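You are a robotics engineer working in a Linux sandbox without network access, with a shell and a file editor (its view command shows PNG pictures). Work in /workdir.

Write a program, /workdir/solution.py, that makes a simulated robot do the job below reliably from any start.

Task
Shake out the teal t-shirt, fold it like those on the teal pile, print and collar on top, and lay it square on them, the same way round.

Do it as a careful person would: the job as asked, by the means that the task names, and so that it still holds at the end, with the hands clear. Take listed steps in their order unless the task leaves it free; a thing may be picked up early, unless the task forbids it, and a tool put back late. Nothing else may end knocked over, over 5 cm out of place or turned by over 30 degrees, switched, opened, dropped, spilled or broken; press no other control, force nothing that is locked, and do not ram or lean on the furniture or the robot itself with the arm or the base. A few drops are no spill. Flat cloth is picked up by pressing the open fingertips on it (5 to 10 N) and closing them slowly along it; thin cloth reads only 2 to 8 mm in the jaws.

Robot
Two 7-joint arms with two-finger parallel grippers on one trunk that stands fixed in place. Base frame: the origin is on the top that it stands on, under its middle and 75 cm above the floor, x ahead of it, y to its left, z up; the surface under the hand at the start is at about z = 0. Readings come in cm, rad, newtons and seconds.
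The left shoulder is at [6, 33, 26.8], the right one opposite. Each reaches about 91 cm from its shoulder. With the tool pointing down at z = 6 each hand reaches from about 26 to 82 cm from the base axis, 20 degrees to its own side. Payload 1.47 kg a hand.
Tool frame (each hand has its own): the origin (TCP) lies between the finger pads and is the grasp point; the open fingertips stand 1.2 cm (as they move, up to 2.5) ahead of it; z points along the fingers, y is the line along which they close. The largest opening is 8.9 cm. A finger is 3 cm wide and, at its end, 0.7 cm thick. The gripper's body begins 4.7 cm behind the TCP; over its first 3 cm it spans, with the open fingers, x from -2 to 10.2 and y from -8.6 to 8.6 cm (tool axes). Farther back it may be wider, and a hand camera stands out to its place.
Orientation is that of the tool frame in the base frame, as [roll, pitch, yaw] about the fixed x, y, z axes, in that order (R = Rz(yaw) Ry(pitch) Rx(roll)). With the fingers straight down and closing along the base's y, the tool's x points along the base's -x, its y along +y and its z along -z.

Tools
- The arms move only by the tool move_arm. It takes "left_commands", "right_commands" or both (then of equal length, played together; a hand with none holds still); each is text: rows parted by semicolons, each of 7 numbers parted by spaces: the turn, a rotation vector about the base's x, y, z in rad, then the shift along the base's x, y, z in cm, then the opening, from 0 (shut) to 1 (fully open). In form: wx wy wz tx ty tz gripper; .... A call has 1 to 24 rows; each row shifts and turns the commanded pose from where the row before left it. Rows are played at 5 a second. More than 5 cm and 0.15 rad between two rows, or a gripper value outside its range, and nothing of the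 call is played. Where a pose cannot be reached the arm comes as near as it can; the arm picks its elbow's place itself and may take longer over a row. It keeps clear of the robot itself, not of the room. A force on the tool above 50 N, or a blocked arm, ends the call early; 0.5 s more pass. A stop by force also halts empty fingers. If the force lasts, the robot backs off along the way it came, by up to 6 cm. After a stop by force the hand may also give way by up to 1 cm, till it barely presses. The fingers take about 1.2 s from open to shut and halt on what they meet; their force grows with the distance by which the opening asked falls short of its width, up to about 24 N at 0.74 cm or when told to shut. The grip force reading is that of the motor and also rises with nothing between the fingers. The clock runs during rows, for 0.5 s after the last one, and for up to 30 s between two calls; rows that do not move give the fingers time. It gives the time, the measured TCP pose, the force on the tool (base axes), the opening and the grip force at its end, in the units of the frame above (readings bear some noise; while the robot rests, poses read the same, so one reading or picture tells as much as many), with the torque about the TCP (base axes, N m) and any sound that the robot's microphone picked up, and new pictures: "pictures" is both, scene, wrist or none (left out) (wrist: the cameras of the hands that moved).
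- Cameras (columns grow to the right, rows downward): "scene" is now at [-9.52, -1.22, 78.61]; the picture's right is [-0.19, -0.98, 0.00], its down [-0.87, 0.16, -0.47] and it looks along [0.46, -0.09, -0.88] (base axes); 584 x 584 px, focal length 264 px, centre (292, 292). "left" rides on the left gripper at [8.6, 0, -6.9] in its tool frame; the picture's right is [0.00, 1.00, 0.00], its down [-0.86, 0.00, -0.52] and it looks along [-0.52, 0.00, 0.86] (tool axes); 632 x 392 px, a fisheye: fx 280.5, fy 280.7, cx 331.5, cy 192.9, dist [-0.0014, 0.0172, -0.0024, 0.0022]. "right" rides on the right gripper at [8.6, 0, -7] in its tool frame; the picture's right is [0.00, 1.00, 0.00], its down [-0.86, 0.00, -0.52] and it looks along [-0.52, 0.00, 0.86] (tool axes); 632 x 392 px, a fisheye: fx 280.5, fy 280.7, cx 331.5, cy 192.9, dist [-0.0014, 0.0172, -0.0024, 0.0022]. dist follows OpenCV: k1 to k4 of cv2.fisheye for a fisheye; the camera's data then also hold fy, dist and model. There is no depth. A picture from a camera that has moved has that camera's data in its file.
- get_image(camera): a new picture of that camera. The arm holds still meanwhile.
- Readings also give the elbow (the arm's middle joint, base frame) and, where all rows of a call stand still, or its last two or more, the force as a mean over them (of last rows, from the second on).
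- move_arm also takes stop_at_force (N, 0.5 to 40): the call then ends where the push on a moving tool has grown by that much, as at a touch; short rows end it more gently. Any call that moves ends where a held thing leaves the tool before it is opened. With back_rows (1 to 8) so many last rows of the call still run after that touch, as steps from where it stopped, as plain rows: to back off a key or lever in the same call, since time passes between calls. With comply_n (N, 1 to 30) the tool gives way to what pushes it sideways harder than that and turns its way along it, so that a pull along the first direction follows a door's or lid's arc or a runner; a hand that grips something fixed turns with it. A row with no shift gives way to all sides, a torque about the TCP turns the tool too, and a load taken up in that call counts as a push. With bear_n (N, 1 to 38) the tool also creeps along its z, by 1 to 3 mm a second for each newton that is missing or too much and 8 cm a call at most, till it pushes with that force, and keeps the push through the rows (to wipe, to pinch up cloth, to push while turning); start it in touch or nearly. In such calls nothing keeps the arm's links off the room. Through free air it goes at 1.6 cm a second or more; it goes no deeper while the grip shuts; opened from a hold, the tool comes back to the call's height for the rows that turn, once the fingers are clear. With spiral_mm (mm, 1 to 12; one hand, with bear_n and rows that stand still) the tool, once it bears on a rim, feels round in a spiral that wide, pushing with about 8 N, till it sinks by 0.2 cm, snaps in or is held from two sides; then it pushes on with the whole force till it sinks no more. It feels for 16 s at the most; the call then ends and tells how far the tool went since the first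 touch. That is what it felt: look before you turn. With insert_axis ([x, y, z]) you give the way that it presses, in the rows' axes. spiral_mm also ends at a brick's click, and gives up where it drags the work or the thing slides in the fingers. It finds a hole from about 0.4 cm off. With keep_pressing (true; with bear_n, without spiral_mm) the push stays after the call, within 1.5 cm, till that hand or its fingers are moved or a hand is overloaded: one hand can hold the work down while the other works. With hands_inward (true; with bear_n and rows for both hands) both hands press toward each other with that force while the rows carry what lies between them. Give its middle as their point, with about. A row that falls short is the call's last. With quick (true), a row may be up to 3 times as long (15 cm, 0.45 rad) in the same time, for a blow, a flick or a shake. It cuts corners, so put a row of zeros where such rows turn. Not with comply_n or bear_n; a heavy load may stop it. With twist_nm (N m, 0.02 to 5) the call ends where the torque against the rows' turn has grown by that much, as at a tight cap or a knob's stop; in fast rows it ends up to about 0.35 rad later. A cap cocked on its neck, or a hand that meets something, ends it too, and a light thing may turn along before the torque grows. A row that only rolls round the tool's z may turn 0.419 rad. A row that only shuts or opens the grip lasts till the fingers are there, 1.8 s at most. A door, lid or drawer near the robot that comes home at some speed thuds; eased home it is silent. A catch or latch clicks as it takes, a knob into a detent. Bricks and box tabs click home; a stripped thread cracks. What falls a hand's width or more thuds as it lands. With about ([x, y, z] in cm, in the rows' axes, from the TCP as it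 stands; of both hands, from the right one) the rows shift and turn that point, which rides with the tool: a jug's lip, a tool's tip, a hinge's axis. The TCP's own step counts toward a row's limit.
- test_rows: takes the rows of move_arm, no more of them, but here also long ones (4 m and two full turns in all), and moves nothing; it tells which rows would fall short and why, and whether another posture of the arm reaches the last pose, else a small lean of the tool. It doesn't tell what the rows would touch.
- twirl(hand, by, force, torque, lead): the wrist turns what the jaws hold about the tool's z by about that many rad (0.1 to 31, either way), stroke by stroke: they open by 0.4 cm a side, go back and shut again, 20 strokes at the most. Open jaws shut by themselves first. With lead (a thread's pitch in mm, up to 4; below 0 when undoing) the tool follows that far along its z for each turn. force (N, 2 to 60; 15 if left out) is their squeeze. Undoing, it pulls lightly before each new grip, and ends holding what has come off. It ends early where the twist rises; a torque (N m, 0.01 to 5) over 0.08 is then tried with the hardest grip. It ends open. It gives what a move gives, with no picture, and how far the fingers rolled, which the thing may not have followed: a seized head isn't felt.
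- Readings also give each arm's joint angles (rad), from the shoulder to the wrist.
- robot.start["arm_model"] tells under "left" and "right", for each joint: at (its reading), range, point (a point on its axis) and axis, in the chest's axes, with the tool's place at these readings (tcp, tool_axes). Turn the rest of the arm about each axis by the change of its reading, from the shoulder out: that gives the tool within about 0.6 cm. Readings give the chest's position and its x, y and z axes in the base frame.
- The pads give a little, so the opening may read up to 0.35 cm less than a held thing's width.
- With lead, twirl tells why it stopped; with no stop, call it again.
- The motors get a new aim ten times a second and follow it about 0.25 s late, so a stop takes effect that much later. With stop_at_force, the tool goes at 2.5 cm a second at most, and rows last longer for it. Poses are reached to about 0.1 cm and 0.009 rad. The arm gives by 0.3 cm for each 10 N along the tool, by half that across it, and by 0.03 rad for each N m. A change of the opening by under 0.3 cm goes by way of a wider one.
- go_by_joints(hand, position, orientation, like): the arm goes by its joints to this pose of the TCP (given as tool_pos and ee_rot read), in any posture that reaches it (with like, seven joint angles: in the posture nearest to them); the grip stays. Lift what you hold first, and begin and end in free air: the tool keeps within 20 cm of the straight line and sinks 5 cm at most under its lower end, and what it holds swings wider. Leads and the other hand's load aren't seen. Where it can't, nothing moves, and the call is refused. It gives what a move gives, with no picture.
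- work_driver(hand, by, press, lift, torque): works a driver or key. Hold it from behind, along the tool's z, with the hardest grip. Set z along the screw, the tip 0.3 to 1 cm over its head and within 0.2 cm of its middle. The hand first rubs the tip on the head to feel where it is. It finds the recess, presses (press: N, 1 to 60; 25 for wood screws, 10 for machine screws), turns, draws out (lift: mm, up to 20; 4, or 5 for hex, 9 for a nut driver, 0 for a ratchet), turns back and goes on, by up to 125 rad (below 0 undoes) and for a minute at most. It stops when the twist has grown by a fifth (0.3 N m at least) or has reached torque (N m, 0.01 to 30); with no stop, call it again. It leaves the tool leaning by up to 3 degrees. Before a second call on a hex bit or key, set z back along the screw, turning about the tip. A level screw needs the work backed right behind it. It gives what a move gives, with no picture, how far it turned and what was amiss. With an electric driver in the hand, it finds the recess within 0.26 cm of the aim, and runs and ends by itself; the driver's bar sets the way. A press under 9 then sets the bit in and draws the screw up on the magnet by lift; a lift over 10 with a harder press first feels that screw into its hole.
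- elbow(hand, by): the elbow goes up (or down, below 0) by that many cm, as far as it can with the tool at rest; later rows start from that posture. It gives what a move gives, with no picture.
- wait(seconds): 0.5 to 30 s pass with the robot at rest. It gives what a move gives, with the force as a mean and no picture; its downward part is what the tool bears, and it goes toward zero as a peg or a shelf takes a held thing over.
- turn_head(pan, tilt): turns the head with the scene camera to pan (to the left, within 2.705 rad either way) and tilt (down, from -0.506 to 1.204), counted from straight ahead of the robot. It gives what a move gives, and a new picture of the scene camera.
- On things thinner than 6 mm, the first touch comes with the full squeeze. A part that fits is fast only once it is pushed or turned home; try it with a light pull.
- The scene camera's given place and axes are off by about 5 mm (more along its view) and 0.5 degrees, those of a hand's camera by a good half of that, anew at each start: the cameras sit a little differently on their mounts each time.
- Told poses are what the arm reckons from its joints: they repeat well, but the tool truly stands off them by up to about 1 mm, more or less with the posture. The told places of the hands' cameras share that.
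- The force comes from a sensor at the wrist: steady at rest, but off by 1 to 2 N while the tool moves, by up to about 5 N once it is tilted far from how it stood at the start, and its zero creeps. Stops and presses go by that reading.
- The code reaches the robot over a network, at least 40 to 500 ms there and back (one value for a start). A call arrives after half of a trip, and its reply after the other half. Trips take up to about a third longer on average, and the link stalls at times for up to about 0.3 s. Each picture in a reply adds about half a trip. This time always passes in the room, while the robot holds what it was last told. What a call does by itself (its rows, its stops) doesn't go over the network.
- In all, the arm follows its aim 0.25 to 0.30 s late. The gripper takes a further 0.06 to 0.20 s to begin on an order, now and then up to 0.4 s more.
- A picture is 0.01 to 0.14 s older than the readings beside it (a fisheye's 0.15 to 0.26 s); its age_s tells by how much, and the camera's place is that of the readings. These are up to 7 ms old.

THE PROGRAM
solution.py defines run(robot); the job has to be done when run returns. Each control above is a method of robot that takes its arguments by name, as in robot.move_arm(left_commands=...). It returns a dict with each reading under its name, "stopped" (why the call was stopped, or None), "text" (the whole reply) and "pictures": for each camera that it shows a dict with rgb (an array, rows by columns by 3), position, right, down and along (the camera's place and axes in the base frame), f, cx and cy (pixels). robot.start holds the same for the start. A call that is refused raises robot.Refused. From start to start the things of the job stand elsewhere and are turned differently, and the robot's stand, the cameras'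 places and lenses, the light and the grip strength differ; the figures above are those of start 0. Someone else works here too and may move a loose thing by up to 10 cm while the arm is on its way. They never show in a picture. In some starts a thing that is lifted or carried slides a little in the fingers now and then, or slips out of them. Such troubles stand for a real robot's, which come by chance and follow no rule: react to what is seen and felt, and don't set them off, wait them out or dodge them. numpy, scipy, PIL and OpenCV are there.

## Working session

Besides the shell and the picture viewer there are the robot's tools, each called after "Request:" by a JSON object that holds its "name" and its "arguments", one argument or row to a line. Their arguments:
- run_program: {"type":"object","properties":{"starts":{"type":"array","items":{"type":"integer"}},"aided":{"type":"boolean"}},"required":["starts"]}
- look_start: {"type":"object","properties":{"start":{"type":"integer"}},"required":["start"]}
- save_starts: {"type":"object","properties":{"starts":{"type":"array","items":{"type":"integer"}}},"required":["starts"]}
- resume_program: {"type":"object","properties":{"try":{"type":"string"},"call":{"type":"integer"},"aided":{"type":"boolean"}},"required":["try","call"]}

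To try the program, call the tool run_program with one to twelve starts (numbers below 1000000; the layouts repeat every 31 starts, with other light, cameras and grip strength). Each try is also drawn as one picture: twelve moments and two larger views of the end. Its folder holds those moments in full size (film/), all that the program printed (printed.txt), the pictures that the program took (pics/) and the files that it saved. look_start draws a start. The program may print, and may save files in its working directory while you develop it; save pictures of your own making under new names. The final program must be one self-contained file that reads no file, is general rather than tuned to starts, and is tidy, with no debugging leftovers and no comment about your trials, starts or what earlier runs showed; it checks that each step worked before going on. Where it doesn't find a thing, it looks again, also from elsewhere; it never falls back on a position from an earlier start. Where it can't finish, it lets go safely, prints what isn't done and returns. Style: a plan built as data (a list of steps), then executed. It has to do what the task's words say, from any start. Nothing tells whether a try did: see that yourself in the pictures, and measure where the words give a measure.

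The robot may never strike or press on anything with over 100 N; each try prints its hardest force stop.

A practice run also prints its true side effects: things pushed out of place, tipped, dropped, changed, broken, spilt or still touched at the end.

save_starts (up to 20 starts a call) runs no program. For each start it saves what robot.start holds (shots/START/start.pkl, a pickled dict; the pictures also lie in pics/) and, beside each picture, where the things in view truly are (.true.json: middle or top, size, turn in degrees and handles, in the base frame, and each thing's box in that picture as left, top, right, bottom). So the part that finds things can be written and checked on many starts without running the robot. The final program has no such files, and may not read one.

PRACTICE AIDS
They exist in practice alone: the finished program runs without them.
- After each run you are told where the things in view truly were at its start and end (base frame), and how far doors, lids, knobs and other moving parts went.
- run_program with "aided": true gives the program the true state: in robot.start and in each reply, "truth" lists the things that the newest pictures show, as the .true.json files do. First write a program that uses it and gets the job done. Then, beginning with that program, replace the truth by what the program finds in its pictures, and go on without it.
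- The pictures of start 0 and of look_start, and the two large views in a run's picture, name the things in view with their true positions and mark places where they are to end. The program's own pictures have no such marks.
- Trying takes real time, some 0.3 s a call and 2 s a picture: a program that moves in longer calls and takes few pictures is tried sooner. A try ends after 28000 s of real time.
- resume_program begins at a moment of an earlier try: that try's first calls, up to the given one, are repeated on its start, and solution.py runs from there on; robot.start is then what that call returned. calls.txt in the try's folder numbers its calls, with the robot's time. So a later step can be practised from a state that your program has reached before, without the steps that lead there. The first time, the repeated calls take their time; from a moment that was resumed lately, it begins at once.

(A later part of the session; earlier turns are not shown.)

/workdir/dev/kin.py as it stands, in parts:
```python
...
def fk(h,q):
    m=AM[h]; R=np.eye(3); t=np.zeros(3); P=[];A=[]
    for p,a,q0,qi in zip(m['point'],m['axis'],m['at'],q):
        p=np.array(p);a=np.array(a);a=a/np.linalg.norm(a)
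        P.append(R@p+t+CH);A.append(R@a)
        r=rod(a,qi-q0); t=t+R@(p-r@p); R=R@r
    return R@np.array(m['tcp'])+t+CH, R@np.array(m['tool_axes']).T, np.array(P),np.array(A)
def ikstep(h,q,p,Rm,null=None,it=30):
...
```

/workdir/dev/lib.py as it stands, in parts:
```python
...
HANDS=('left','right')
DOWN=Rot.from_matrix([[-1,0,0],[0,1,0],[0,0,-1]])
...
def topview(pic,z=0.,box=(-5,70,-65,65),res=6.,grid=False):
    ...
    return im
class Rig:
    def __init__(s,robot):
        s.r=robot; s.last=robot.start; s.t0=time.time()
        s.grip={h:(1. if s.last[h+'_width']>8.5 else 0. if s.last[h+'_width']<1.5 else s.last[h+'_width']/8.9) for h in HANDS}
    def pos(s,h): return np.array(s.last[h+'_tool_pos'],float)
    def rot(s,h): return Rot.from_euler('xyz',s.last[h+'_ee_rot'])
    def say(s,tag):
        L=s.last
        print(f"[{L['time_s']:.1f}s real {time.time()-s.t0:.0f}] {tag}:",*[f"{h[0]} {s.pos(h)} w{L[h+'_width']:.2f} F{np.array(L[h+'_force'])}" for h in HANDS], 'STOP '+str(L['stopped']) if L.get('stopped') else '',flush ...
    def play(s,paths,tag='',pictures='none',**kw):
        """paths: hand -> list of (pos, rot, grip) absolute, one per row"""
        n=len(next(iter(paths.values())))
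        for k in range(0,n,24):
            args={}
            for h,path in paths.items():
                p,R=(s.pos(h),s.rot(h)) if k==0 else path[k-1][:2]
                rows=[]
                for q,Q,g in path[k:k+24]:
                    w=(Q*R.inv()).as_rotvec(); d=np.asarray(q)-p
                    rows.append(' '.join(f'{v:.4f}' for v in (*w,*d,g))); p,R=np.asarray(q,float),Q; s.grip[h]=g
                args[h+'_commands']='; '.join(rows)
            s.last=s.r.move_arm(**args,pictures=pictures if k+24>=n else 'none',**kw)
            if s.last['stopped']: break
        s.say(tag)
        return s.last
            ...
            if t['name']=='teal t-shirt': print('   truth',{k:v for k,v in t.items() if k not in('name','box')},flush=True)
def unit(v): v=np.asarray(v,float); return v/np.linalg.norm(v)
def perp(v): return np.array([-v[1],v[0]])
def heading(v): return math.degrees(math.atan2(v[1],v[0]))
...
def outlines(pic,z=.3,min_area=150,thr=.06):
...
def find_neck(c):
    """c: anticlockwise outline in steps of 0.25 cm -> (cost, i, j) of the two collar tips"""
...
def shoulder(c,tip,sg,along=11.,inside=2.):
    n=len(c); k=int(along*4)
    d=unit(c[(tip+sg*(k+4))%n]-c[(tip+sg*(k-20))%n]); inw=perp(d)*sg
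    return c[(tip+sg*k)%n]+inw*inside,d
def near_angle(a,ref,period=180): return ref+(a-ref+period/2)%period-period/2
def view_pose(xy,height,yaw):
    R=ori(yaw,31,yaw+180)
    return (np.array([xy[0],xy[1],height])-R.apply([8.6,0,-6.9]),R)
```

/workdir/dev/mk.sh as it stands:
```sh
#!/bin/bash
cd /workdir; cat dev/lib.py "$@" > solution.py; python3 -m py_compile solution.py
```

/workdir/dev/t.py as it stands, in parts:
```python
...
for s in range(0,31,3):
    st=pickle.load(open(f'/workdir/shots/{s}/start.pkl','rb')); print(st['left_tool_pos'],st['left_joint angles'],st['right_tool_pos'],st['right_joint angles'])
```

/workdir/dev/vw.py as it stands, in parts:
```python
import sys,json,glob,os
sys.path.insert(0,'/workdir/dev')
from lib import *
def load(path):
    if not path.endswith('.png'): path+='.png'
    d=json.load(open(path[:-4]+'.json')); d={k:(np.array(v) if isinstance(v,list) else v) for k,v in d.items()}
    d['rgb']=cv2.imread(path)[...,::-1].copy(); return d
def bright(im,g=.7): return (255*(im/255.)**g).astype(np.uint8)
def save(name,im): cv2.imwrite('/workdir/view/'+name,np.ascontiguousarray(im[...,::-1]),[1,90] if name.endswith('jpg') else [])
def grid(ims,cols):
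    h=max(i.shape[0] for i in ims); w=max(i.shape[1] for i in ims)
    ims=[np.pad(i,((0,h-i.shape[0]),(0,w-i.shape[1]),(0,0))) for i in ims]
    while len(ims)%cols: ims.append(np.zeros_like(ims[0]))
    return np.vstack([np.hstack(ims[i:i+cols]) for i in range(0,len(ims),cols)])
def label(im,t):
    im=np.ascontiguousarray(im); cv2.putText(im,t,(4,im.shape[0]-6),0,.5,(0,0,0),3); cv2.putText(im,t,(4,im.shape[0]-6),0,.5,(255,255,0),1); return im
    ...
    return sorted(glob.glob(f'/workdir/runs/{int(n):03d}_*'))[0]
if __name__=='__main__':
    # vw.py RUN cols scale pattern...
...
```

```bash
cd /workdir; python3 - <<'E'
s=open('dev/lib.py').read()
a=s.index("class Rig:"); b=s.index("def unit(")
s=s[:a]+'''class Trouble(Exception): pass
SHOULDER={'left':np.array([6.,33.]),'right':np.array([6.,-33.])}
def P(xy,z,yaw,lean=(0,0),grip=0.):
    """lean: horizontal vector (deg) toward which the fingers point"""
    return np.array([xy[0],xy[1],z,yaw,lean[0],lean[1],grip],float)
def rot_of(p): return Rot.from_rotvec(np.radians([p[5],-p[4],0]))*Rot.from_euler('z',p[3],degrees=True)*DOWN
def but(p,dx=0,dy=0,dz=0,z=None,grip=None,yaw=None,lean=None,xy=None):
    p=p.copy()
    if xy is not None: p[:2]=xy
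    p[:3]+=[dx,dy,dz]
    if z is not None: p[2]=z
    if yaw is not None: p[3]=yaw
    if lean is not None: p[4:6]=lean
    if grip is not None: p[6]=grip
    return p
def way(a): return np.array([math.cos(math.radians(a)),math.sin(math.radians(a))])
class Rig:
    def __init__(s,robot):
        s.r=robot; s.last=robot.start; s.t0=time.time(); s.aim={}
        for h in HANDS:
            w=s.last[h+'_width']; s.sync(h,0. if w<1.5 else min(1.,w/8.87))
    def sync(s,h,grip):
        R=s.rot(h); z=R.apply([0,0,1]); t=math.degrees(math.acos(np.clip(-z[2],-1,1))); lean=z[:2]/(np.linalg.norm(z[:2])+1e-9)*t
        x=(rot_of(P((0,0),0,0,lean))*DOWN.inv()).inv().apply(R.apply([1,0,0]))
        d=heading(s.pos(h)[:2]-SHOULDER[h])
        s.aim[h]=P(s.pos(h),s.pos(h)[2],near_angle(heading(-x),d+180,360),lean,grip)
    def pos(s,h): return np.array(s.last[h+'_tool_pos'],float)
    def rot(s,h): return Rot.from_euler('xyz',s.last[h+'_ee_rot'])
    def say(s,tag):
        L=s.last
        with np.printoptions(precision=1):
            print(f"[{L['time_s']:.1f}/{time.time()-s.t0:.0f}] {tag}:",*[f"{h[0]}{s.pos(h)} w{L[h+'_width']:.2f} F{np.array(L[h+'_force'])} q{np.array(L[h+'_joint angles'])}" for h in HANDS], 'STOP '+str(L['stopped']) if L.get('stopped') else '',flush=True)
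    def play(s,paths,tag='',pictures='none',check=True,**kw):
        n=len(next(iter(paths.values()))); size=math.ceil(n/math.ceil(n/24))
        for k in range(0,n,size):
            args={}
            for h,path in paths.items():
                p,R=s.pos(h),s.rot(h); rows=[]
                for a in path[k:k+size]:
                    Q=rot_of(a); rows.append(' '.join(f'{v:.4f}' for v in (*(Q*R.inv()).as_rotvec(),*(a[:3]-p),a[6]))); p,R=a[:3],Q; s.aim[h]=a
                args[h+'_commands']='; '.join(rows)
            s.last=s.r.move_arm(**args,pictures=pictures if k+size>=n else 'none',**kw)
            off={h:(np.linalg.norm(s.pos(h)-s.aim[h][:3]),(s.rot(h)*rot_of(s.aim[h]).inv()).magnitude()) for h in paths}
            if check and (s.last['stopped'] or any(a>1 or b>.08 for a,b in off.values())):
                s.say(tag); print(off,s.last['text'][-600:]); raise Trouble(tag)
        s.say(tag)
        return s.last
    def path(s,goals,step=4.5,turn=.13):
        goals={h:(g if isinstance(g,list) else [g]) for h,g in goals.items()}
        cur={h:s.aim[h] for h in goals}; paths={h:[] for h in goals}
        for i in range(max(len(g) for g in goals.values())):
            nxt={h:g[min(i,len(g)-1)] for h,g in goals.items()}
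            m=max(1,*[math.ceil(max(np.linalg.norm((nxt[h]-cur[h])[:3])/step,math.radians(np.linalg.norm((nxt[h]-cur[h])[3:6]))/turn)) for h in goals])
            for h in goals: paths[h]+=[cur[h]+(nxt[h]-cur[h])*t for t in np.arange(1,m+1)/m]
            cur=nxt
        return paths
    def go(s,tag='',step=4.5,turn=.125,**kw):
        goals={h:kw.pop(h) for h in HANDS if h in kw}
        return s.play(s.path(goals,step,turn),tag,**kw)
    def posture(s,h,p):
        d=math.radians(heading(p[:2]-SHOULDER[h])); sg=1 if h=='right' else -1
        like=[sg*d,-.3,0,2.1,0,1.3,sg*(d-math.radians(p[3])+math.pi)]
        s.last=s.r.go_by_joints(hand=h,position=[float(v) for v in p[:3]],orientation=[float(v) for v in rot_of(p).as_euler('xyz')],like=like)
        s.aim[h]=but(p,grip=s.aim[h][6]); s.say('posture')
    def look(s,cam):
        return s.r.get_image(camera=cam)['pictures'][cam]
    def pinch(s,hands,bear=7.,rows=8,pictures='none',lead=4):
        ks=[1]*lead+list(np.linspace(1,0,rows+1)[1:])+[0,0]
        paths={h:[but(s.aim[h],dx=.02*(i%2),grip=s.aim[h][6]*k) for i,k in enumerate(ks)] for h in hands}
        s.play(paths,'pinch',bear_n=bear,pictures=pictures,check=False)
        for h in hands: s.aim[h][:3]=s.pos(h)
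    def truth(s):
        for t in s.last.get('truth') or []:
            if t['name']=='teal t-shirt': print('   truth',*[f'{k} {t[k]}' for k in ('own_corners','neck','lies_open','top_z')],flush=True)
'''+s[b:]
a=s.index("def view_pose")
s=s[:a]+'''def view_pose(xy,height,yaw,lean=31,grip=1.):
    """the hand camera looks at xy on the table from this height"""
    p=P((0,0),0,yaw,way(yaw+180)*lean,grip); R=rot_of(p); d=R.apply([-.6,0,.8])
    p[:3]=np.array([xy[0],xy[1],0])+d*height/d[2]-R.apply([8.6,0,-6.9])
    return p
'''
open('dev/lib.py','w').write(s)
E
cat > dev/fake.py <<'E'
"""dry run: kinematics only, pictures replayed from a given list"""
import sys,pickle,numpy as np
sys.path.insert(0,'/workdir/dev')
from kin import *
class Fake:
    class Refused(Exception): pass
    def __init__(s,start=0,pics=None):
        s.start=pickle.load(open(f'/workdir/shots/{start}/start.pkl','rb')); s.t=0; s.pics=pics
        s.q={h:np.array(s.start[h+'_joint angles']) for h in('left','right')}; s.w={h:8.87 for h in s.q}
    def reply(s):
        r={'time_s':s.t,'stopped':None,'text':'','pictures':s.pics or s.start['pictures']}
        for h in s.q:
            x,R,Pn,A=fk(h,s.q[h]); r[h+'_tool_pos']=x; r[h+'_ee_rot']=Rot.from_matrix(R).as_euler('xyz'); r[h+'_width']=max(s.w[h],.43); r[h+'_force']=np.zeros(3); r[h+'_joint angles']=s.q[h]; r[h+'_elbow']=Pn[3]
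        return r
    def move_arm(s,pictures=None,quick=False,**kw):
        for h in s.q:
            if h+'_commands' not in kw: continue
            x,R=fk(h,s.q[h])[:2]; rows=[[float(v) for v in r.split()] for r in kw[h+'_commands'].split(';')]; assert len(rows)<=24
            worst=0;q7=0;q4=0;q6=[9,-9]
            for r in rows:
                k=3 if quick else 1
                assert np.linalg.norm(r[:3])<=.15*k and np.linalg.norm(r[3:6])<=5*k and 0<=r[6]<=1,r
                x=x+r[3:6]; R=Rot.from_rotvec(r[:3]).as_matrix()@R; s.w[h]=r[6]*8.87
                s.q[h],e=ikstep(h,s.q[h],x,R,null=lambda q:np.array([0,0,-.3*q[2],0,0,0,0]),it=12); worst=max(worst,e); q7=max(q7,abs(s.q[h][6])); q4=max(q4,s.q[h][3])
            if worst>.3 or q7>2.4 or q4>2.95: print(f'   !! {h} short {worst:.1f} q7 {q7:.2f} q4 {q4:.2f}')
        s.t+=.2*len(rows)+.8
        return s.reply()
    def go_by_joints(s,hand,position,orientation,like):
        s.q[hand],e=ikstep(hand,like,np.array(position),Rot.from_euler('xyz',orientation).as_matrix(),null=lambda q:np.array([0,0,-.3*q[2],0,0,0,0])); s.t+=3; return s.reply()
    def get_image(s,camera): return s.reply()
    def turn_head(s,**k): return s.reply()
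    def wait(s,seconds): s.t+=seconds; return s.reply()
if __name__=='__main__':
    import runpy
    runpy.run_path('/workdir/solution.py')['run'](Fake(int(sys.argv[1]) if len(sys.argv)>1 else 0))
E
cat > dev/e3.py <<'E'
def neck_in(pic):
    c=min(outlines(pic)[:2],key=lambda c:c[:,1].mean()); b=find_neck(c); print('neck',[round(float(x[0]),1) for x in b[:3]],c[b[0][1]],c[b[0][2]]); return c,b[0][1],b[0][2]
def run(robot):
    g=Rig(robot); A=abs(robot.start['left_tool_pos'][0]-46.7)<.1; fake=not hasattr(robot,'elbow')
    c,i,j=neck_in(robot.start['pictures']['scene'])
    N=(c[i]+c[j])/2
    g.posture('left',P((38,20),28,120))
    g.posture('right',view_pose(N+[8,3],33,180,10))
    pic=g.look('right')
    if not fake: c,i,j=neck_in(pic)
    p,d=shoulder(c,j,1); print(p,d)
    a=P(p,3.4,near_angle(heading(d),180),grip=.45)
    g.go('above',right=[but(a,z=10),a],pictures='wrist')
    g.pinch(['right'],rows=8 if A else 3,pictures='wrist')
    q=np.array([57,max(p[1]-2,-30)]); a=g.aim['right']
    g.go('pull',right=[but(a,z=6),but(a,z=6,xy=q)],step=2.5)
    r=g.go('look',left=view_pose(q+[-25,6],30,120,10,.45),pictures='both')
    c,i,j=neck_in(r['pictures']['left' if not fake else 'scene'])
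    p,d=shoulder(c,i,-1); print(p,d)
    if fake: p=p+[9,0]
    a=P(p,3.4,near_angle(heading(d),143),grip=.45)
    g.go('above',left=[but(a,z=16),a],pictures='wrist')
    g.pinch(['left'],rows=8 if A else 3,pictures='wrist')
    sep=np.linalg.norm(g.pos('left')[:2]-g.pos('right')[:2]); print('sep',sep)
    yc=-8; w=17
    def pair(x,y,z,ang,lean=0,grip=0):
        v=way(ang)*w; m=np.array([x,y])
        return P(m+v,z,ang,(-lean,0),grip),P(m-v,z,ang+10,(-lean,0),grip)
    def both(tag,pts,**kw):
        Q=[pair(*a) for a in pts]
        g.go(tag,left=[a[0] for a in Q],right=[a[1] for a in Q],**kw); g.truth()
    m=(g.pos('left')+g.pos('right'))/2; a0=heading(g.pos('left')-g.pos('right'))%360
    both('lift',[(m[0],m[1]+3,25,a0),(42,-12,45,130),(46,yc,48,90)],pictures='both')
    both('out',[(60,yc,36,90),(66,yc,26,90)],pictures='scene')
    Q=[pair(x,yc,z,90) for x,z in [(61,34),(61,34),(66,22),(66,22)]*3+[(66,26)]]
    g.play({'left':[a[0] for a in Q],'right':[a[1] for a in Q]},'shake',quick=True,pictures='both'); g.truth()
    both('drag',[(50,yc,36,90),(30,yc,48,90,15)],pictures='scene',step=3.5)
    both('down',[(20,yc,38,90,30)],pictures='both',step=3)
    both('over',[(36,yc,24,90,30),(56,yc,4.5,90,30)],pictures='both',step=3)
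    both('open',[(56,yc,4.5,90,30,.4)],pictures='wrist')
    both('up',[(59,yc,8,90,30,.4),(55,yc,25,90,0,.4)],pictures='both')
E
dev/mk.sh dev/e3.py; python3 dev/fake.py 0 | cut -c1-220
```

```text
neck [3.4, 11.0, 11.6] [ 18.1 -24.8] [ 32.81 -29.57]
[3.0/0] posture: l[38. 20. 28.] w8.87 F[0. 0. 0.] q[ 0.4 -0.5  0.   2.3  0.   1.3 -0.7] r[ 36.6 -14.   30.5] w8.87 F[0. 0. 0.] q[ 1.  -0.4 -0.4  2.2 -0.2  1.3 -2.4] 
[6.0/0] posture: l[38. 20. 28.] w8.87 F[0. 0. 0.] q[ 0.4 -0.5  0.   2.3  0.   1.3 -0.7] r[ 42.9 -24.2  24.7] w8.87 F[0. 0. 0.] q[ 0.2 -0.4  0.   2.5 -0.1  1.   0.3] 
[ 43.45 -26.3 ] [1.   0.08]
[8.0/0] above: l[38. 20. 28.] w8.87 F[0. 0. 0.] q[ 0.4 -0.5  0.   2.3  0.   1.3 -0.7] r[ 43.5 -26.3   3.4] w3.99 F[0. 0. 0.] q[ 0.2  0.1 -0.   2.6  0.   0.5  0.1] 
[11.6/0] pinch: l[38. 20. 28.] w8.87 F[0. 0. 0.] q[ 0.4 -0.5  0.   2.3  0.   1.3 -0.7] r[ 43.5 -26.3   3.4] w0.43 F[0. 0. 0.] q[ 0.2  0.1 -0.   2.6 -0.   0.5  0.1] 
[14.0/0] pull: l[38. 20. 28.] w8.87 F[0. 0. 0.] q[ 0.4 -0.5  0.   2.3  0.   1.3 -0.7] r[ 57.  -28.3   6. ] w0.43 F[0. 0. 0.] q[ 0.1  0.4 -0.   2.1  0.   0.7  0. ] 
[17.2/0] look: l[ 36.  -29.2  21.7] w3.99 F[0. 0. 0.] q[ 1.1  0.7  0.   1.2 -0.   1.1  0.1] r[ 57.  -28.3   6. ] w0.43 F[0. 0. 0.] q[ 0.1  0.4 -0.   2.1  0.   0.7  0. ] 
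neck [3.4, 11.0, 11.6] [ 18.1 -24.8] [ 32.81 -29.57]
[ 15.1  -14.06] [-0.44  0.9 ]
[19.6/0] above: l[ 24.1 -14.1   3.4] w3.99 F[0. 0. 0.] q[ 1.2  0.4  0.   2.1 -0.   0.6  0.1] r[ 57.  -28.3   6. ] w0.43 F[0. 0. 0.] q[ 0.1  0.4 -0.   2.1  0.   0.7  0. ] 
[23.2/0] pinch: l[ 24.1 -14.1   3.4] w0.43 F[0. 0. 0.] q[1.2 0.4 0.  2.1 0.  0.6 0.1] r[ 57.  -28.3   6. ] w0.43 F[0. 0. 0.] q[ 0.1  0.4 -0.   2.1  0.   0.7  0. ] 
sep 35.83080808172708
[27.6/0] lift: l[46.  9. 48.] w0.43 F[0. 0. 0.] q[ 0.5  0.1 -0.   1.2  0.   1.9 -1. ] r[ 46. -25.  48.] w0.43 F[0. 0. 0.] q[ 0.2 -0.1  0.   1.4  0.   1.8  1.6] 
[30.0/0] out: l[66.  9. 26.] w0.43 F[0. 0. 0.] q[ 0.4  0.7 -0.   1.   0.   1.5 -1.2] r[ 66. -25.  26.] w0.43 F[0. 0. 0.] q[ 0.1  0.5 -0.   1.3  0.   1.3  1.5] 
[33.4/0] shake: l[66.  9. 26.] w0.43 F[0. 0. 0.] q[ 0.4  0.7 -0.   1.   0.   1.5 -1.2] r[ 66. -25.  26.] w0.43 F[0. 0. 0.] q[ 0.1  0.5 -0.   1.3  0.   1.3  1.5] 
[36.8/0] drag: l[30.  9. 48.] w0.43 F[0. 0. 0.] q[ 0.6 -0.2  0.   1.5  0.2  2.  -0.9] r[ 30. -25.  48.] w0.43 F[0. 0. 0.] q[ 0.2 -0.4  0.   1.6  0.1  2.1  1.7] 
[38.6/0] down: l[20.  9. 38.] w0.43 F[0. 0. 0.] q[ 0.7 -0.4  0.   2.   0.4  1.9 -0.8] r[ 20. -25.  38.] w0.43 F[0. 0. 0.] q[ 0.3 -0.6  0.   2.2  0.2  2.1  1.7] 
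[43.0/1] over: l[56.   9.   4.5] w0.43 F[0. 0. 0.] q[ 0.4  0.9 -0.   1.2  0.2  1.5 -1.3] r[ 56.  -25.    4.5] w0.43 F[0. 0. 0.] q[ 0.1  0.8 -0.   1.4  0.1  1.4  1.5] 
[44.0/1] open: l[56.   9.   4.5] w3.55 F[0. 0. 0.] q[ 0.4  0.9 -0.   1.2  0.2  1.5 -1.3] r[ 56.  -25.    4.5] w3.55 F[0. 0. 0.] q[ 0.1  0.8 -0.   1.4  0.1  1.4  1.5] 
[46.2/1] up: l[55.  9. 25.] w3.55 F[0. 0. 0.] q[ 0.5  0.2 -0.   1.7  0.   1.2 -1.1] r[ 55. -25.  25.] w3.55 F[0. 0. 0.] q[ 0.2  0.1 -0.   1.9 -0.   1.2  1.6] 
```

```bash
cd /workdir; sed -i 's/view_pose(q+\[-25,6\],30,120,10,.45)/view_pose(q+[-27,8],28,125,31,.45)/' dev/e3.py; dev/mk.sh dev/e3.py; python3 dev/fake.py 0 | grep -E 'look|!!' | cut -c1-200
```

```text
[16.8/0] look: l[ 29.5 -19.5  17.7] w3.99 F[0. 0. 0.] q[ 1.1  0.2 -0.   2.2 -0.4  0.2  0.5] r[ 57.  -28.3   6. ] w0.43 F[0. 0. 0.] q[ 0.1  0.4 -0.   2.1  0.   0.7  0. ] 
```

Request:
{"name": "run_program", "arguments": {
  "starts": [0,2],
  "aided": true
}}

```text
start 0: the program ran to its end; ended at 69 s after 17 calls; force stops 0; side effects: none; picture: runs/007_start0/film.png
truly, at the start (base frame, cm): teal t-shirt middle [28.2, -5.0, 2.1], its own corners (two of the hem, then the upper outer ends) [[20.6, -2.0, 0.2], [31.6, 18.3, 0.2], [49.4, -16.7, 1.8], [11.9, 2.9, 0.3]], the middle of its top edge [25.8, -26.5, 0.2], 40% lying open; folded teal t-shirt middle [36.6, 41.4, 2.9], turned 91.0 degrees; folded teal t-shirt middle [34.9, 40.9, 0.9], turned 89.0 degrees
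truly, at the end (base frame, cm): teal t-shirt middle [39.8, -6.8, 1.3], its own corners (two of the hem, then the upper outer ends) [[28.3, 2.1, 0.1], [52.1, -9.1, 0.2], [40.3, -32.0, 2.8], [39.3, 10.0, 3.5]], the middle of its top edge [55.8, -9.4, 1.6], 43% lying open; folded teal t-shirt middle [36.6, 41.4, 2.9], turned 91.0 degrees; circuit card middle [26.9, -51.5, 4.0], turned 90.0 degrees; folded teal t-shirt middle [34.9, 40.9, 0.9], turned 89.0 degrees
. ] w0.32 F[ 0.   2.1 -0.8] q[ 0.5 -0.1 -0.2  1.4 -0.   1.8  1.6] 
   truth own_corners [[24.8, -3.1, 0.2], [51.7, 1.9, 0.2], [40.8, -29.9, 30.1], [40.0, 10.3, 29.5]] neck [42.1, -8.5, 46.2] lies_open 0.22 top_z 47.6
[47.5/413] out: l[65.9  9.  26.1] w0.43 F[-0.2 -1.1 -0.6] q[ 0.5  0.7 -0.2  1.   0.1  1.5 -1.2] r[ 66.  -25.   26.1] w0.32 F[ 0.2  1.3 -0.2] q[ 0.4  0.5 -0.4  1.3  0.2  1.4  1.4] 
   truth own_corners [[25.1, -0.4, 0.3], [51.7, 1.9, 0.2], [63.3, -32.5, 7.8], [57.7, 8.7, 9.5]] neck [62.0, -8.6, 24.5] lies_open 0.38 top_z 25.9
[51.9/465] shake: l[66.1  9.1 25.9] w0.43 F[-0.2 -1.1 -0.6] q[ 0.5  0.7 -0.1  1.   0.1  1.5 -1.2] r[ 66. -25.  26.] w0.32 F[ 0.1  1.3 -0.2] q[ 0.4  0.5 -0.3  1.3  0.2  1.4  1.4] 
   truth own_corners [[27.0, 0.0, 0.3], [53.3, 2.3, 0.2], [62.8, -31.6, 7.5], [58.0, 11.7, 8.8]] neck [62.1, -8.6, 23.9] lies_open 0.38 top_z 25.5
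[55.9/504] drag: l[29.8  9.  48. ] w0.43 F[ 0.1 -0.9 -0.7] q[ 0.7 -0.2 -0.   1.5  0.2  2.  -0.8] r[ 29.9 -25.1  48. ] w0.32 F[ 0.2  1.5 -0.4] q[ 0.6 -0.4 -0.2  1.7  0.   2.1  1.8] 
   truth own_corners [[26.3, 1.3, 0.3], [51.0, -8.7, 0.2], [25.4, -25.1, 29.9], [24.4, 9.6, 30.0]] neck [25.6, -8.6, 47.2] lies_open 0.23 top_z 48.4
[57.9/525] down: l[20.  9. 38.] w0.43 F[-0.1 -0.9 -0.9] q[ 0.7 -0.4 -0.   2.   0.4  1.9 -0.8] r[ 20.  -24.9  38. ] w0.32 F[ 0.3  1.4 -0.5] q[ 0.5 -0.6 -0.2  2.2  0.1  2.1  1.9] 
   truth own_corners [[26.2, 1.5, 0.2], [50.9, -9.0, 0.2], [15.2, -24.3, 20.2], [13.9, 9.9, 20.2]] neck [15.7, -8.6, 37.4] lies_open 0.34 top_z 38.9
[62.9/572] over: l[56.1  9.   4.5] w0.43 F[-0.4 -1.  -0.7] q[ 0.5  0.9 -0.1  1.2  0.3  1.6 -1.3] r[ 56.  -25.    4.5] w0.32 F[-0.2  1.5  0. ] q[ 0.4  0.8 -0.3  1.4  0.3  1.5  1.4] 
   truth own_corners [[28.3, 2.1, 0.2], [52.3, -9.2, 0.1], [40.3, -32.0, 2.8], [39.1, 10.2, 3.8]] neck [53.5, -8.8, 5.0] lies_open 0.41 top_z 6.4
[64.9/591] open: l[56.   9.   4.5] w3.51 F[-0.2  0.2 -0.5] q[ 0.5  0.9 -0.2  1.2  0.3  1.6 -1.3] r[ 56.  -25.1   4.6] w3.51 F[0.2 0.2 0.3] q[ 0.4  0.8 -0.3  1.4  0.3  1.5  1.4] 
   truth own_corners [[28.3, 2.1, 0.1], [52.1, -9.1, 0.2], [40.3, -32.0, 2.8], [39.3, 10.0, 3.5]] neck [55.3, -9.6, 1.0] lies_open 0.42 top_z 4.9
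[68.2/613] up: l[55.   9.  24.9] w3.51 F[-0.1 -0.1 -0.1] q[ 0.7  0.2 -0.3  1.7  0.1  1.2 -1.2] r[ 55.  -25.   24.9] w3.51 F[0.  0.3 0.1] q[ 0.6  0.1 -0.4  1.9  0.   1.2  1.5] 
   truth own_corners [[28.3, 2.1, 0.1], [52.1, -9.1, 0.2], [40.3, -32.0, 2.8], [39.3, 10.0, 3.5]] neck [55.8, -9.4, 1.6] lies_open 0.43 top_z 4.9

start 2: the program ran to its end; ended at 52 s after 17 calls; force stops 0; side effects: none; picture: runs/007_start2/film.png
truly, at the start (base frame, cm): teal t-shirt middle [31.5, -2.5, 2.1], its own corners (two of the hem, then the upper outer ends) [[23.8, 0.3, 0.2], [34.3, 20.8, 0.2], [53.0, -13.8, 1.8], [15.0, 5.0, 0.3]], the middle of its top edge [29.6, -24.1, 0.2], 40% lying open; folded teal t-shirt middle [36.7, 41.4, 2.9], turned 91.0 degrees; folded teal t-shirt middle [34.9, 40.9, 0.9], turned 89.0 degrees; circuit card middle [26.9, -51.5, 4.0], turned 90.0 degrees; microphone capsule middle [19.8, -51.5, 3.4], turned 90.0 degrees
truly, at the end (base frame, cm): teal t-shirt middle [39.8, -5.5, 1.3], its own corners (two of the hem, then the upper outer ends) [[28.7, -0.5, 0.2], [52.1, -8.9, 0.2], [41.4, -34.7, 1.0], [39.4, 18.7, 0.1]], the middle of its top edge [55.5, -7.0, 1.1], 43% lying open; folded teal t-shirt middle [36.7, 41.4, 2.9], turned 91.0 degrees; circuit card middle [26.9, -51.5, 4.0], turned 90.0 degrees; folded teal t-shirt middle [34.9, 40.9, 0.9], turned 89.0 degrees
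  3.6 -0.7] q[ 0.5 -0.1 -0.2  1.4 -0.   1.8  1.6] 
   truth own_corners [[28.4, -3.0, 0.2], [53.7, 2.2, 0.2], [41.6, -31.3, 29.5], [39.7, 14.6, 28.5]] neck [42.6, -7.8, 46.3] lies_open 0.21 top_z 47.9
[35.2/286] out: l[65.9  9.1 26.2] w0.36 F[ 0.  -3.3  0.4] q[ 0.4  0.7 -0.1  1.   0.1  1.5 -1.2] r[ 66.  -24.8  26.2] w0.36 F[-0.2  2.5  0.5] q[ 0.4  0.5 -0.3  1.3  0.2  1.4  1.4] 
   truth own_corners [[28.0, -2.3, 0.2], [53.6, 2.2, 0.2], [65.1, -32.8, 7.5], [56.4, 13.9, 8.9]] neck [62.6, -7.7, 24.9] lies_open 0.36 top_z 26.3
[38.4/330] shake: l[66.   9.  25.8] w0.36 F[ 0.1 -3.2 -1.3] q[ 0.4  0.7 -0.1  1.   0.   1.5 -1.2] r[ 66.  -25.1  25.8] w0.36 F[ 0.3  3.  -1. ] q[ 0.4  0.5 -0.3  1.3  0.1  1.4  1.4] 
   truth own_corners [[28.7, -2.1, 0.2], [54.6, 2.6, 0.2], [67.3, -33.4, 7.0], [59.1, 15.7, 7.4]] neck [62.6, -7.9, 24.4] lies_open 0.36 top_z 25.9
[41.8/364] drag: l[30.1  9.  48.1] w0.36 F[ 0.  -3.4 -0.7] q[ 0.6 -0.2  0.1  1.5  0.2  2.1 -0.9] r[ 30.  -25.2  48. ] w0.36 F[ 0.5  3.9 -1.4] q[ 0.5 -0.4 -0.2  1.7  0.   2.1  1.8] 
   truth own_corners [[27.5, -1.2, 0.2], [51.2, -9.4, 0.2], [24.8, -30.9, 29.6], [23.1, 12.6, 29.5]] neck [26.4, -7.9, 47.4] lies_open 0.21 top_z 48.7
[43.5/382] down: l[20.  9. 38.] w0.36 F[ 0.2 -3.  -0.2] q[ 0.6 -0.4  0.   2.   0.4  1.9 -0.8] r[ 20.1 -25.   38. ] w0.36 F[ 1.1  4.9 -2.8] q[ 0.5 -0.6 -0.2  2.1  0.1  2.1  1.9] 
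   truth own_corners [[27.4, -1.1, 0.2], [50.8, -10.0, 0.2], [16.2, -30.5, 19.1], [13.6, 12.9, 19.3]] neck [16.3, -7.9, 38.3] lies_open 0.32 top_z 39.4
[47.8/428] over: l[56.   8.9  4.6] w0.36 F[ 0.  -2.7  0.6] q[ 0.4  0.9 -0.1  1.2  0.2  1.6 -1.3] r[ 56.  -24.8   4.7] w0.36 F[ 0.9  3.9 -2. ] q[ 0.4  0.8 -0.3  1.4  0.3  1.5  1.4] 
   truth own_corners [[28.6, -0.8, 0.2], [52.2, -9.7, 0.1], [40.2, -34.8, 1.0], [39.4, 18.7, 0.1]] neck [53.6, -7.9, 5.4] lies_open 0.41 top_z 6.9
[49.3/445] open: l[56.   9.2  4.3] w3.56 F[ 0.1 -0.1  0.1] q[ 0.4  0.9 -0.1  1.2  0.2  1.5 -1.3] r[ 56.  -25.2   4.3] w3.56 F[ 0.4  1.1 -2.2] q[ 0.4  0.8 -0.3  1.4  0.3  1.5  1.4] 
   truth own_corners [[28.7, -0.5, 0.2], [52.1, -8.9, 0.2], [41.4, -34.6, 1.0], [39.4, 18.7, 0.1]] neck [55.5, -7.0, 1.0] lies_open 0.43 top_z 5.3
[51.5/461] up: l[55.   8.9 25. ] w3.56 F[-0.2  0.2 -0.1] q[ 0.6  0.2 -0.1  1.7  0.   1.2 -1.1] r[ 55. -25.  25.] w3.56 F[-0.1 -0.2  0.8] q[ 0.5  0.1 -0.4  1.9  0.   1.2  1.5] 
   truth own_corners [[28.7, -0.5, 0.2], [52.1, -8.9, 0.2], [41.4, -34.7, 1.0], [39.4, 18.7, 0.1]] neck [55.5, -7.0, 1.1] lies_open 0.43 top_z 5.3
```

```bash
cd /workdir; ls -l --time-style=full-iso runs/007*/printed.txt; cat runs/007_start0/printed.txt | cut -c1-250
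```

```text
-rw-r--r-- 1 agent agent 4289 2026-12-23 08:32:16.195036720 +0000 runs/007_start0/printed.txt
-rw-r--r-- 1 agent agent 4309 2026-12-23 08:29:43.919043559 +0000 runs/007_start2/printed.txt
neck [3.4, 11.0, 11.6] [ 18.1 -24.8] [ 32.81 -29.57]
[3.3/3] posture: l[38.  20.  27.9] w8.88 F[ 0.  -0.1 -0.2] q[ 0.6 -0.5 -0.2  2.3 -0.1  1.3 -0.6] r[ 36.6 -14.   30.6] w8.88 F[0. 0. 0.] q[ 1.  -0.4 -0.4  2.2 -0.2  1.3 -2.4] 
[7.5/8] posture: l[38.  20.  27.9] w8.88 F[ 0.   0.  -0.2] q[ 0.6 -0.5 -0.2  2.3 -0.1  1.3 -0.6] r[ 42.9 -24.1  24.8] w8.88 F[0.3 0.1 0.1] q[ 0.5 -0.5 -0.2  2.5 -0.2  1.   0.4] 
neck [3.7, 8.6, 13.2] [ 18.01 -25.36] [ 32.15 -30.52]
[ 42.73 -27.09] [1.   0.08]
[10.2/19] above: l[38.  20.  27.9] w8.88 F[0.2 0.  0. ] q[ 0.6 -0.5 -0.2  2.3 -0.1  1.3 -0.6] r[ 42.7 -27.2   3.3] w4.00 F[0.2 0.4 0.2] q[ 0.5  0.1 -0.3  2.6  0.1  0.4  0. ] 
[20.6/131] pinch: l[38.  20.  27.9] w8.88 F[ 0.  -0.1  0. ] q[ 0.6 -0.5 -0.2  2.3 -0.1  1.3 -0.6] r[ 42.9 -26.9   2.7] w0.48 F[-0.8  0.6  7.2] q[ 0.5  0.1 -0.3  2.6  0.1  0.4  0. ] 
[23.1/156] pull: l[38.  20.  27.9] w8.88 F[-0.1 -0.1 -0.2] q[ 0.6 -0.5 -0.2  2.3 -0.1  1.3 -0.6] r[ 56.8 -29.2   5.7] w0.32 F[-0.4  0.1 -0.1] q[ 0.4  0.4 -0.3  2.1  0.2  0.7 -0.1] 
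[26.1/181] look: l[ 29.5 -20.3  17.7] w4.00 F[ 0.1  0.  -0.5] q[ 0.9  0.2  0.3  2.2 -0.5  0.3  0.6] r[ 56.8 -29.2   5.8] w0.32 F[0.  0.3 0. ] q[ 0.4  0.4 -0.3  2.1  0.2  0.7 -0.1] 
neck [2.8, 9.0, 9.4] [ 32.6 -31.3] [ 48.43 -34.23]
[ 25.4  -22.77] [-0.79  0.61]
[28.9/206] above: l[ 25.4 -22.8   3.4] w4.00 F[0.2 0.1 0. ] q[ 1.   0.7  0.3  1.7 -0.2  0.8  0.7] r[ 56.8 -29.2   5.8] w0.32 F[ 0.1  0.3 -0.1] q[ 0.4  0.4 -0.3  2.1  0.2  0.7 -0.1] 
[39.1/324] pinch: l[ 25.5 -23.    2.7] w0.52 F[0.7 0.1 6.4] q[ 1.   0.7  0.3  1.7 -0.2  0.8  0.7] r[ 56.8 -29.2   5.8] w0.32 F[-0.1  0.5  0. ] q[ 0.4  0.4 -0.3  2.1  0.2  0.7 -0.1] 
sep 31.870966411453544
[43.9/378] lift: l[45.9  9.2 47.4] w0.43 F[-0.1 -1.6 -0.4] q[ 0.6  0.1 -0.1  1.2  0.   1.8 -1. ] r[ 46.1 -25.1  48. ] w0.32 F[ 0.   2.1 -0.8] q[ 0.5 -0.1 -0.2  1.4 -0.   1.8  1.6] 
   truth own_corners [[24.8, -3.1, 0.2], [51.7, 1.9, 0.2], [40.8, -29.9, 30.1], [40.0, 10.3, 29.5]] neck [42.1, -8.5, 46.2] lies_open 0.22 top_z 47.6
[47.5/413] out: l[65.9  9.  26.1] w0.43 F[-0.2 -1.1 -0.6] q[ 0.5  0.7 -0.2  1.   0.1  1.5 -1.2] r[ 66.  -25.   26.1] w0.32 F[ 0.2  1.3 -0.2] q[ 0.4  0.5 -0.4  1.3  0.2  1.4  1.4] 
   truth own_corners [[25.1, -0.4, 0.3], [51.7, 1.9, 0.2], [63.3, -32.5, 7.8], [57.7, 8.7, 9.5]] neck [62.0, -8.6, 24.5] lies_open 0.38 top_z 25.9
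[51.9/465] shake: l[66.1  9.1 25.9] w0.43 F[-0.2 -1.1 -0.6] q[ 0.5  0.7 -0.1  1.   0.1  1.5 -1.2] r[ 66. -25.  26.] w0.32 F[ 0.1  1.3 -0.2] q[ 0.4  0.5 -0.3  1.3  0.2  1.4  1.4] 
   truth own_corners [[27.0, 0.0, 0.3], [53.3, 2.3, 0.2], [62.8, -31.6, 7.5], [58.0, 11.7, 8.8]] neck [62.1, -8.6, 23.9] lies_open 0.38 top_z 25.5
[55.9/504] drag: l[29.8  9.  48. ] w0.43 F[ 0.1 -0.9 -0.7] q[ 0.7 -0.2 -0.   1.5  0.2  2.  -0.8] r[ 29.9 -25.1  48. ] w0.32 F[ 0.2  1.5 -0.4] q[ 0.6 -0.4 -0.2  1.7  0.   2.1  1.8] 
   truth own_corners [[26.3, 1.3, 0.3], [51.0, -8.7, 0.2], [25.4, -25.1, 29.9], [24.4, 9.6, 30.0]] neck [25.6, -8.6, 47.2] lies_open 0.23 top_z 48.4
[57.9/525] down: l[20.  9. 38.] w0.43 F[-0.1 -0.9 -0.9] q[ 0.7 -0.4 -0.   2.   0.4  1.9 -0.8] r[ 20.  -24.9  38. ] w0.32 F[ 0.3  1.4 -0.5] q[ 0.5 -0.6 -0.2  2.2  0.1  2.1  1.9] 
   truth own_corners [[26.2, 1.5, 0.2], [50.9, -9.0, 0.2], [15.2, -24.3, 20.2], [13.9, 9.9, 20.2]] neck [15.7, -8.6, 37.4] lies_open 0.34 top_z 38.9
[62.9/572] over: l[56.1  9.   4.5] w0.43 F[-0.4 -1.  -0.7] q[ 0.5  0.9 -0.1  1.2  0.3  1.6 -1.3] r[ 56.  -25.    4.5] w0.32 F[-0.2  1.5  0. ] q[ 0.4  0.8 -0.3  1.4  0.3  1.5  1.4] 
   truth own_corners [[28.3, 2.1, 0.2], [52.3, -9.2, 0.1], [40.3, -32.0, 2.8], [39.1, 10.2, 3.8]] neck [53.5, -8.8, 5.0] lies_open 0.41 top_z 6.4
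[64.9/591] open: l[56.   9.   4.5] w3.51 F[-0.2  0.2 -0.5] q[ 0.5  0.9 -0.2  1.2  0.3  1.6 -1.3] r[ 56.  -25.1   4.6] w3.51 F[0.2 0.2 0.3] q[ 0.4  0.8 -0.3  1.4  0.3  1.5  1.4] 
   truth own_corners [[28.3, 2.1, 0.1], [52.1, -9.1, 0.2], [40.3, -32.0, 2.8], [39.3, 10.0, 3.5]] neck [55.3, -9.6, 1.0] lies_open 0.42 top_z 4.9
[68.2/613] up: l[55.   9.  24.9] w3.51 F[-0.1 -0.1 -0.1] q[ 0.7  0.2 -0.3  1.7  0.1  1.2 -1.2] r[ 55.  -25.   24.9] w3.51 F[0.  0.3 0.1] q[ 0.6  0.1 -0.4  1.9  0.   1.2  1.5] 
   truth own_corners [[28.3, 2.1, 0.1], [52.1, -9.1, 0.2], [40.3, -32.0, 2.8], [39.3, 10.0, 3.5]] neck [55.8, -9.4, 1.6] lies_open 0.43 top_z 4.9
```

```bash
cd /workdir; grep pinch runs/007_start2/printed.txt | cut -c1-160; python3 - <<'E'
import sys; sys.path.insert(0,'dev')
from vw import *
ims=[]
for d in ('007_start0','007_start2'):
    fs=sorted(glob.glob(f'runs/{d}/pics/*scene.png'))[1:]
    for f in (fs if d.endswith('0') else fs[-1:])[:]:
        p=load(f); ims.append(label(cv2.resize(bright(p['rgb'])[60:390,100:430],(400,400),interpolation=cv2.INTER_CUBIC),os.path.basename(f)))
    ims.append(bright(topview(p,1,(5,65,-40,20),400/60,grid=True)))
save('v.jpg',grid(ims,4))
E
```

```text
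[17.4/107] pinch: l[38. 20. 28.] w8.88 F[ 0.   0.3 -0.1] q[ 0.6 -0.5 -0.2  2.3 -0.1  1.3 -0.6] r[ 46.8 -24.2   2.8] w0.36 F[ 0.5 -0.4  6.5] q[ 0.5  0.2 -0.3  2.
[28.6/213] pinch: l[ 27.  -18.6   2.7] w0.36 F[ 1.3 -0.4  5.5] q[ 0.9  0.6  0.3  1.9 -0.3  0.7  0.5] r[ 56.8 -26.2   5.7] w0.36 F[-0.3  0.2 -0.2] q[ 0.4  0.4 -0
```

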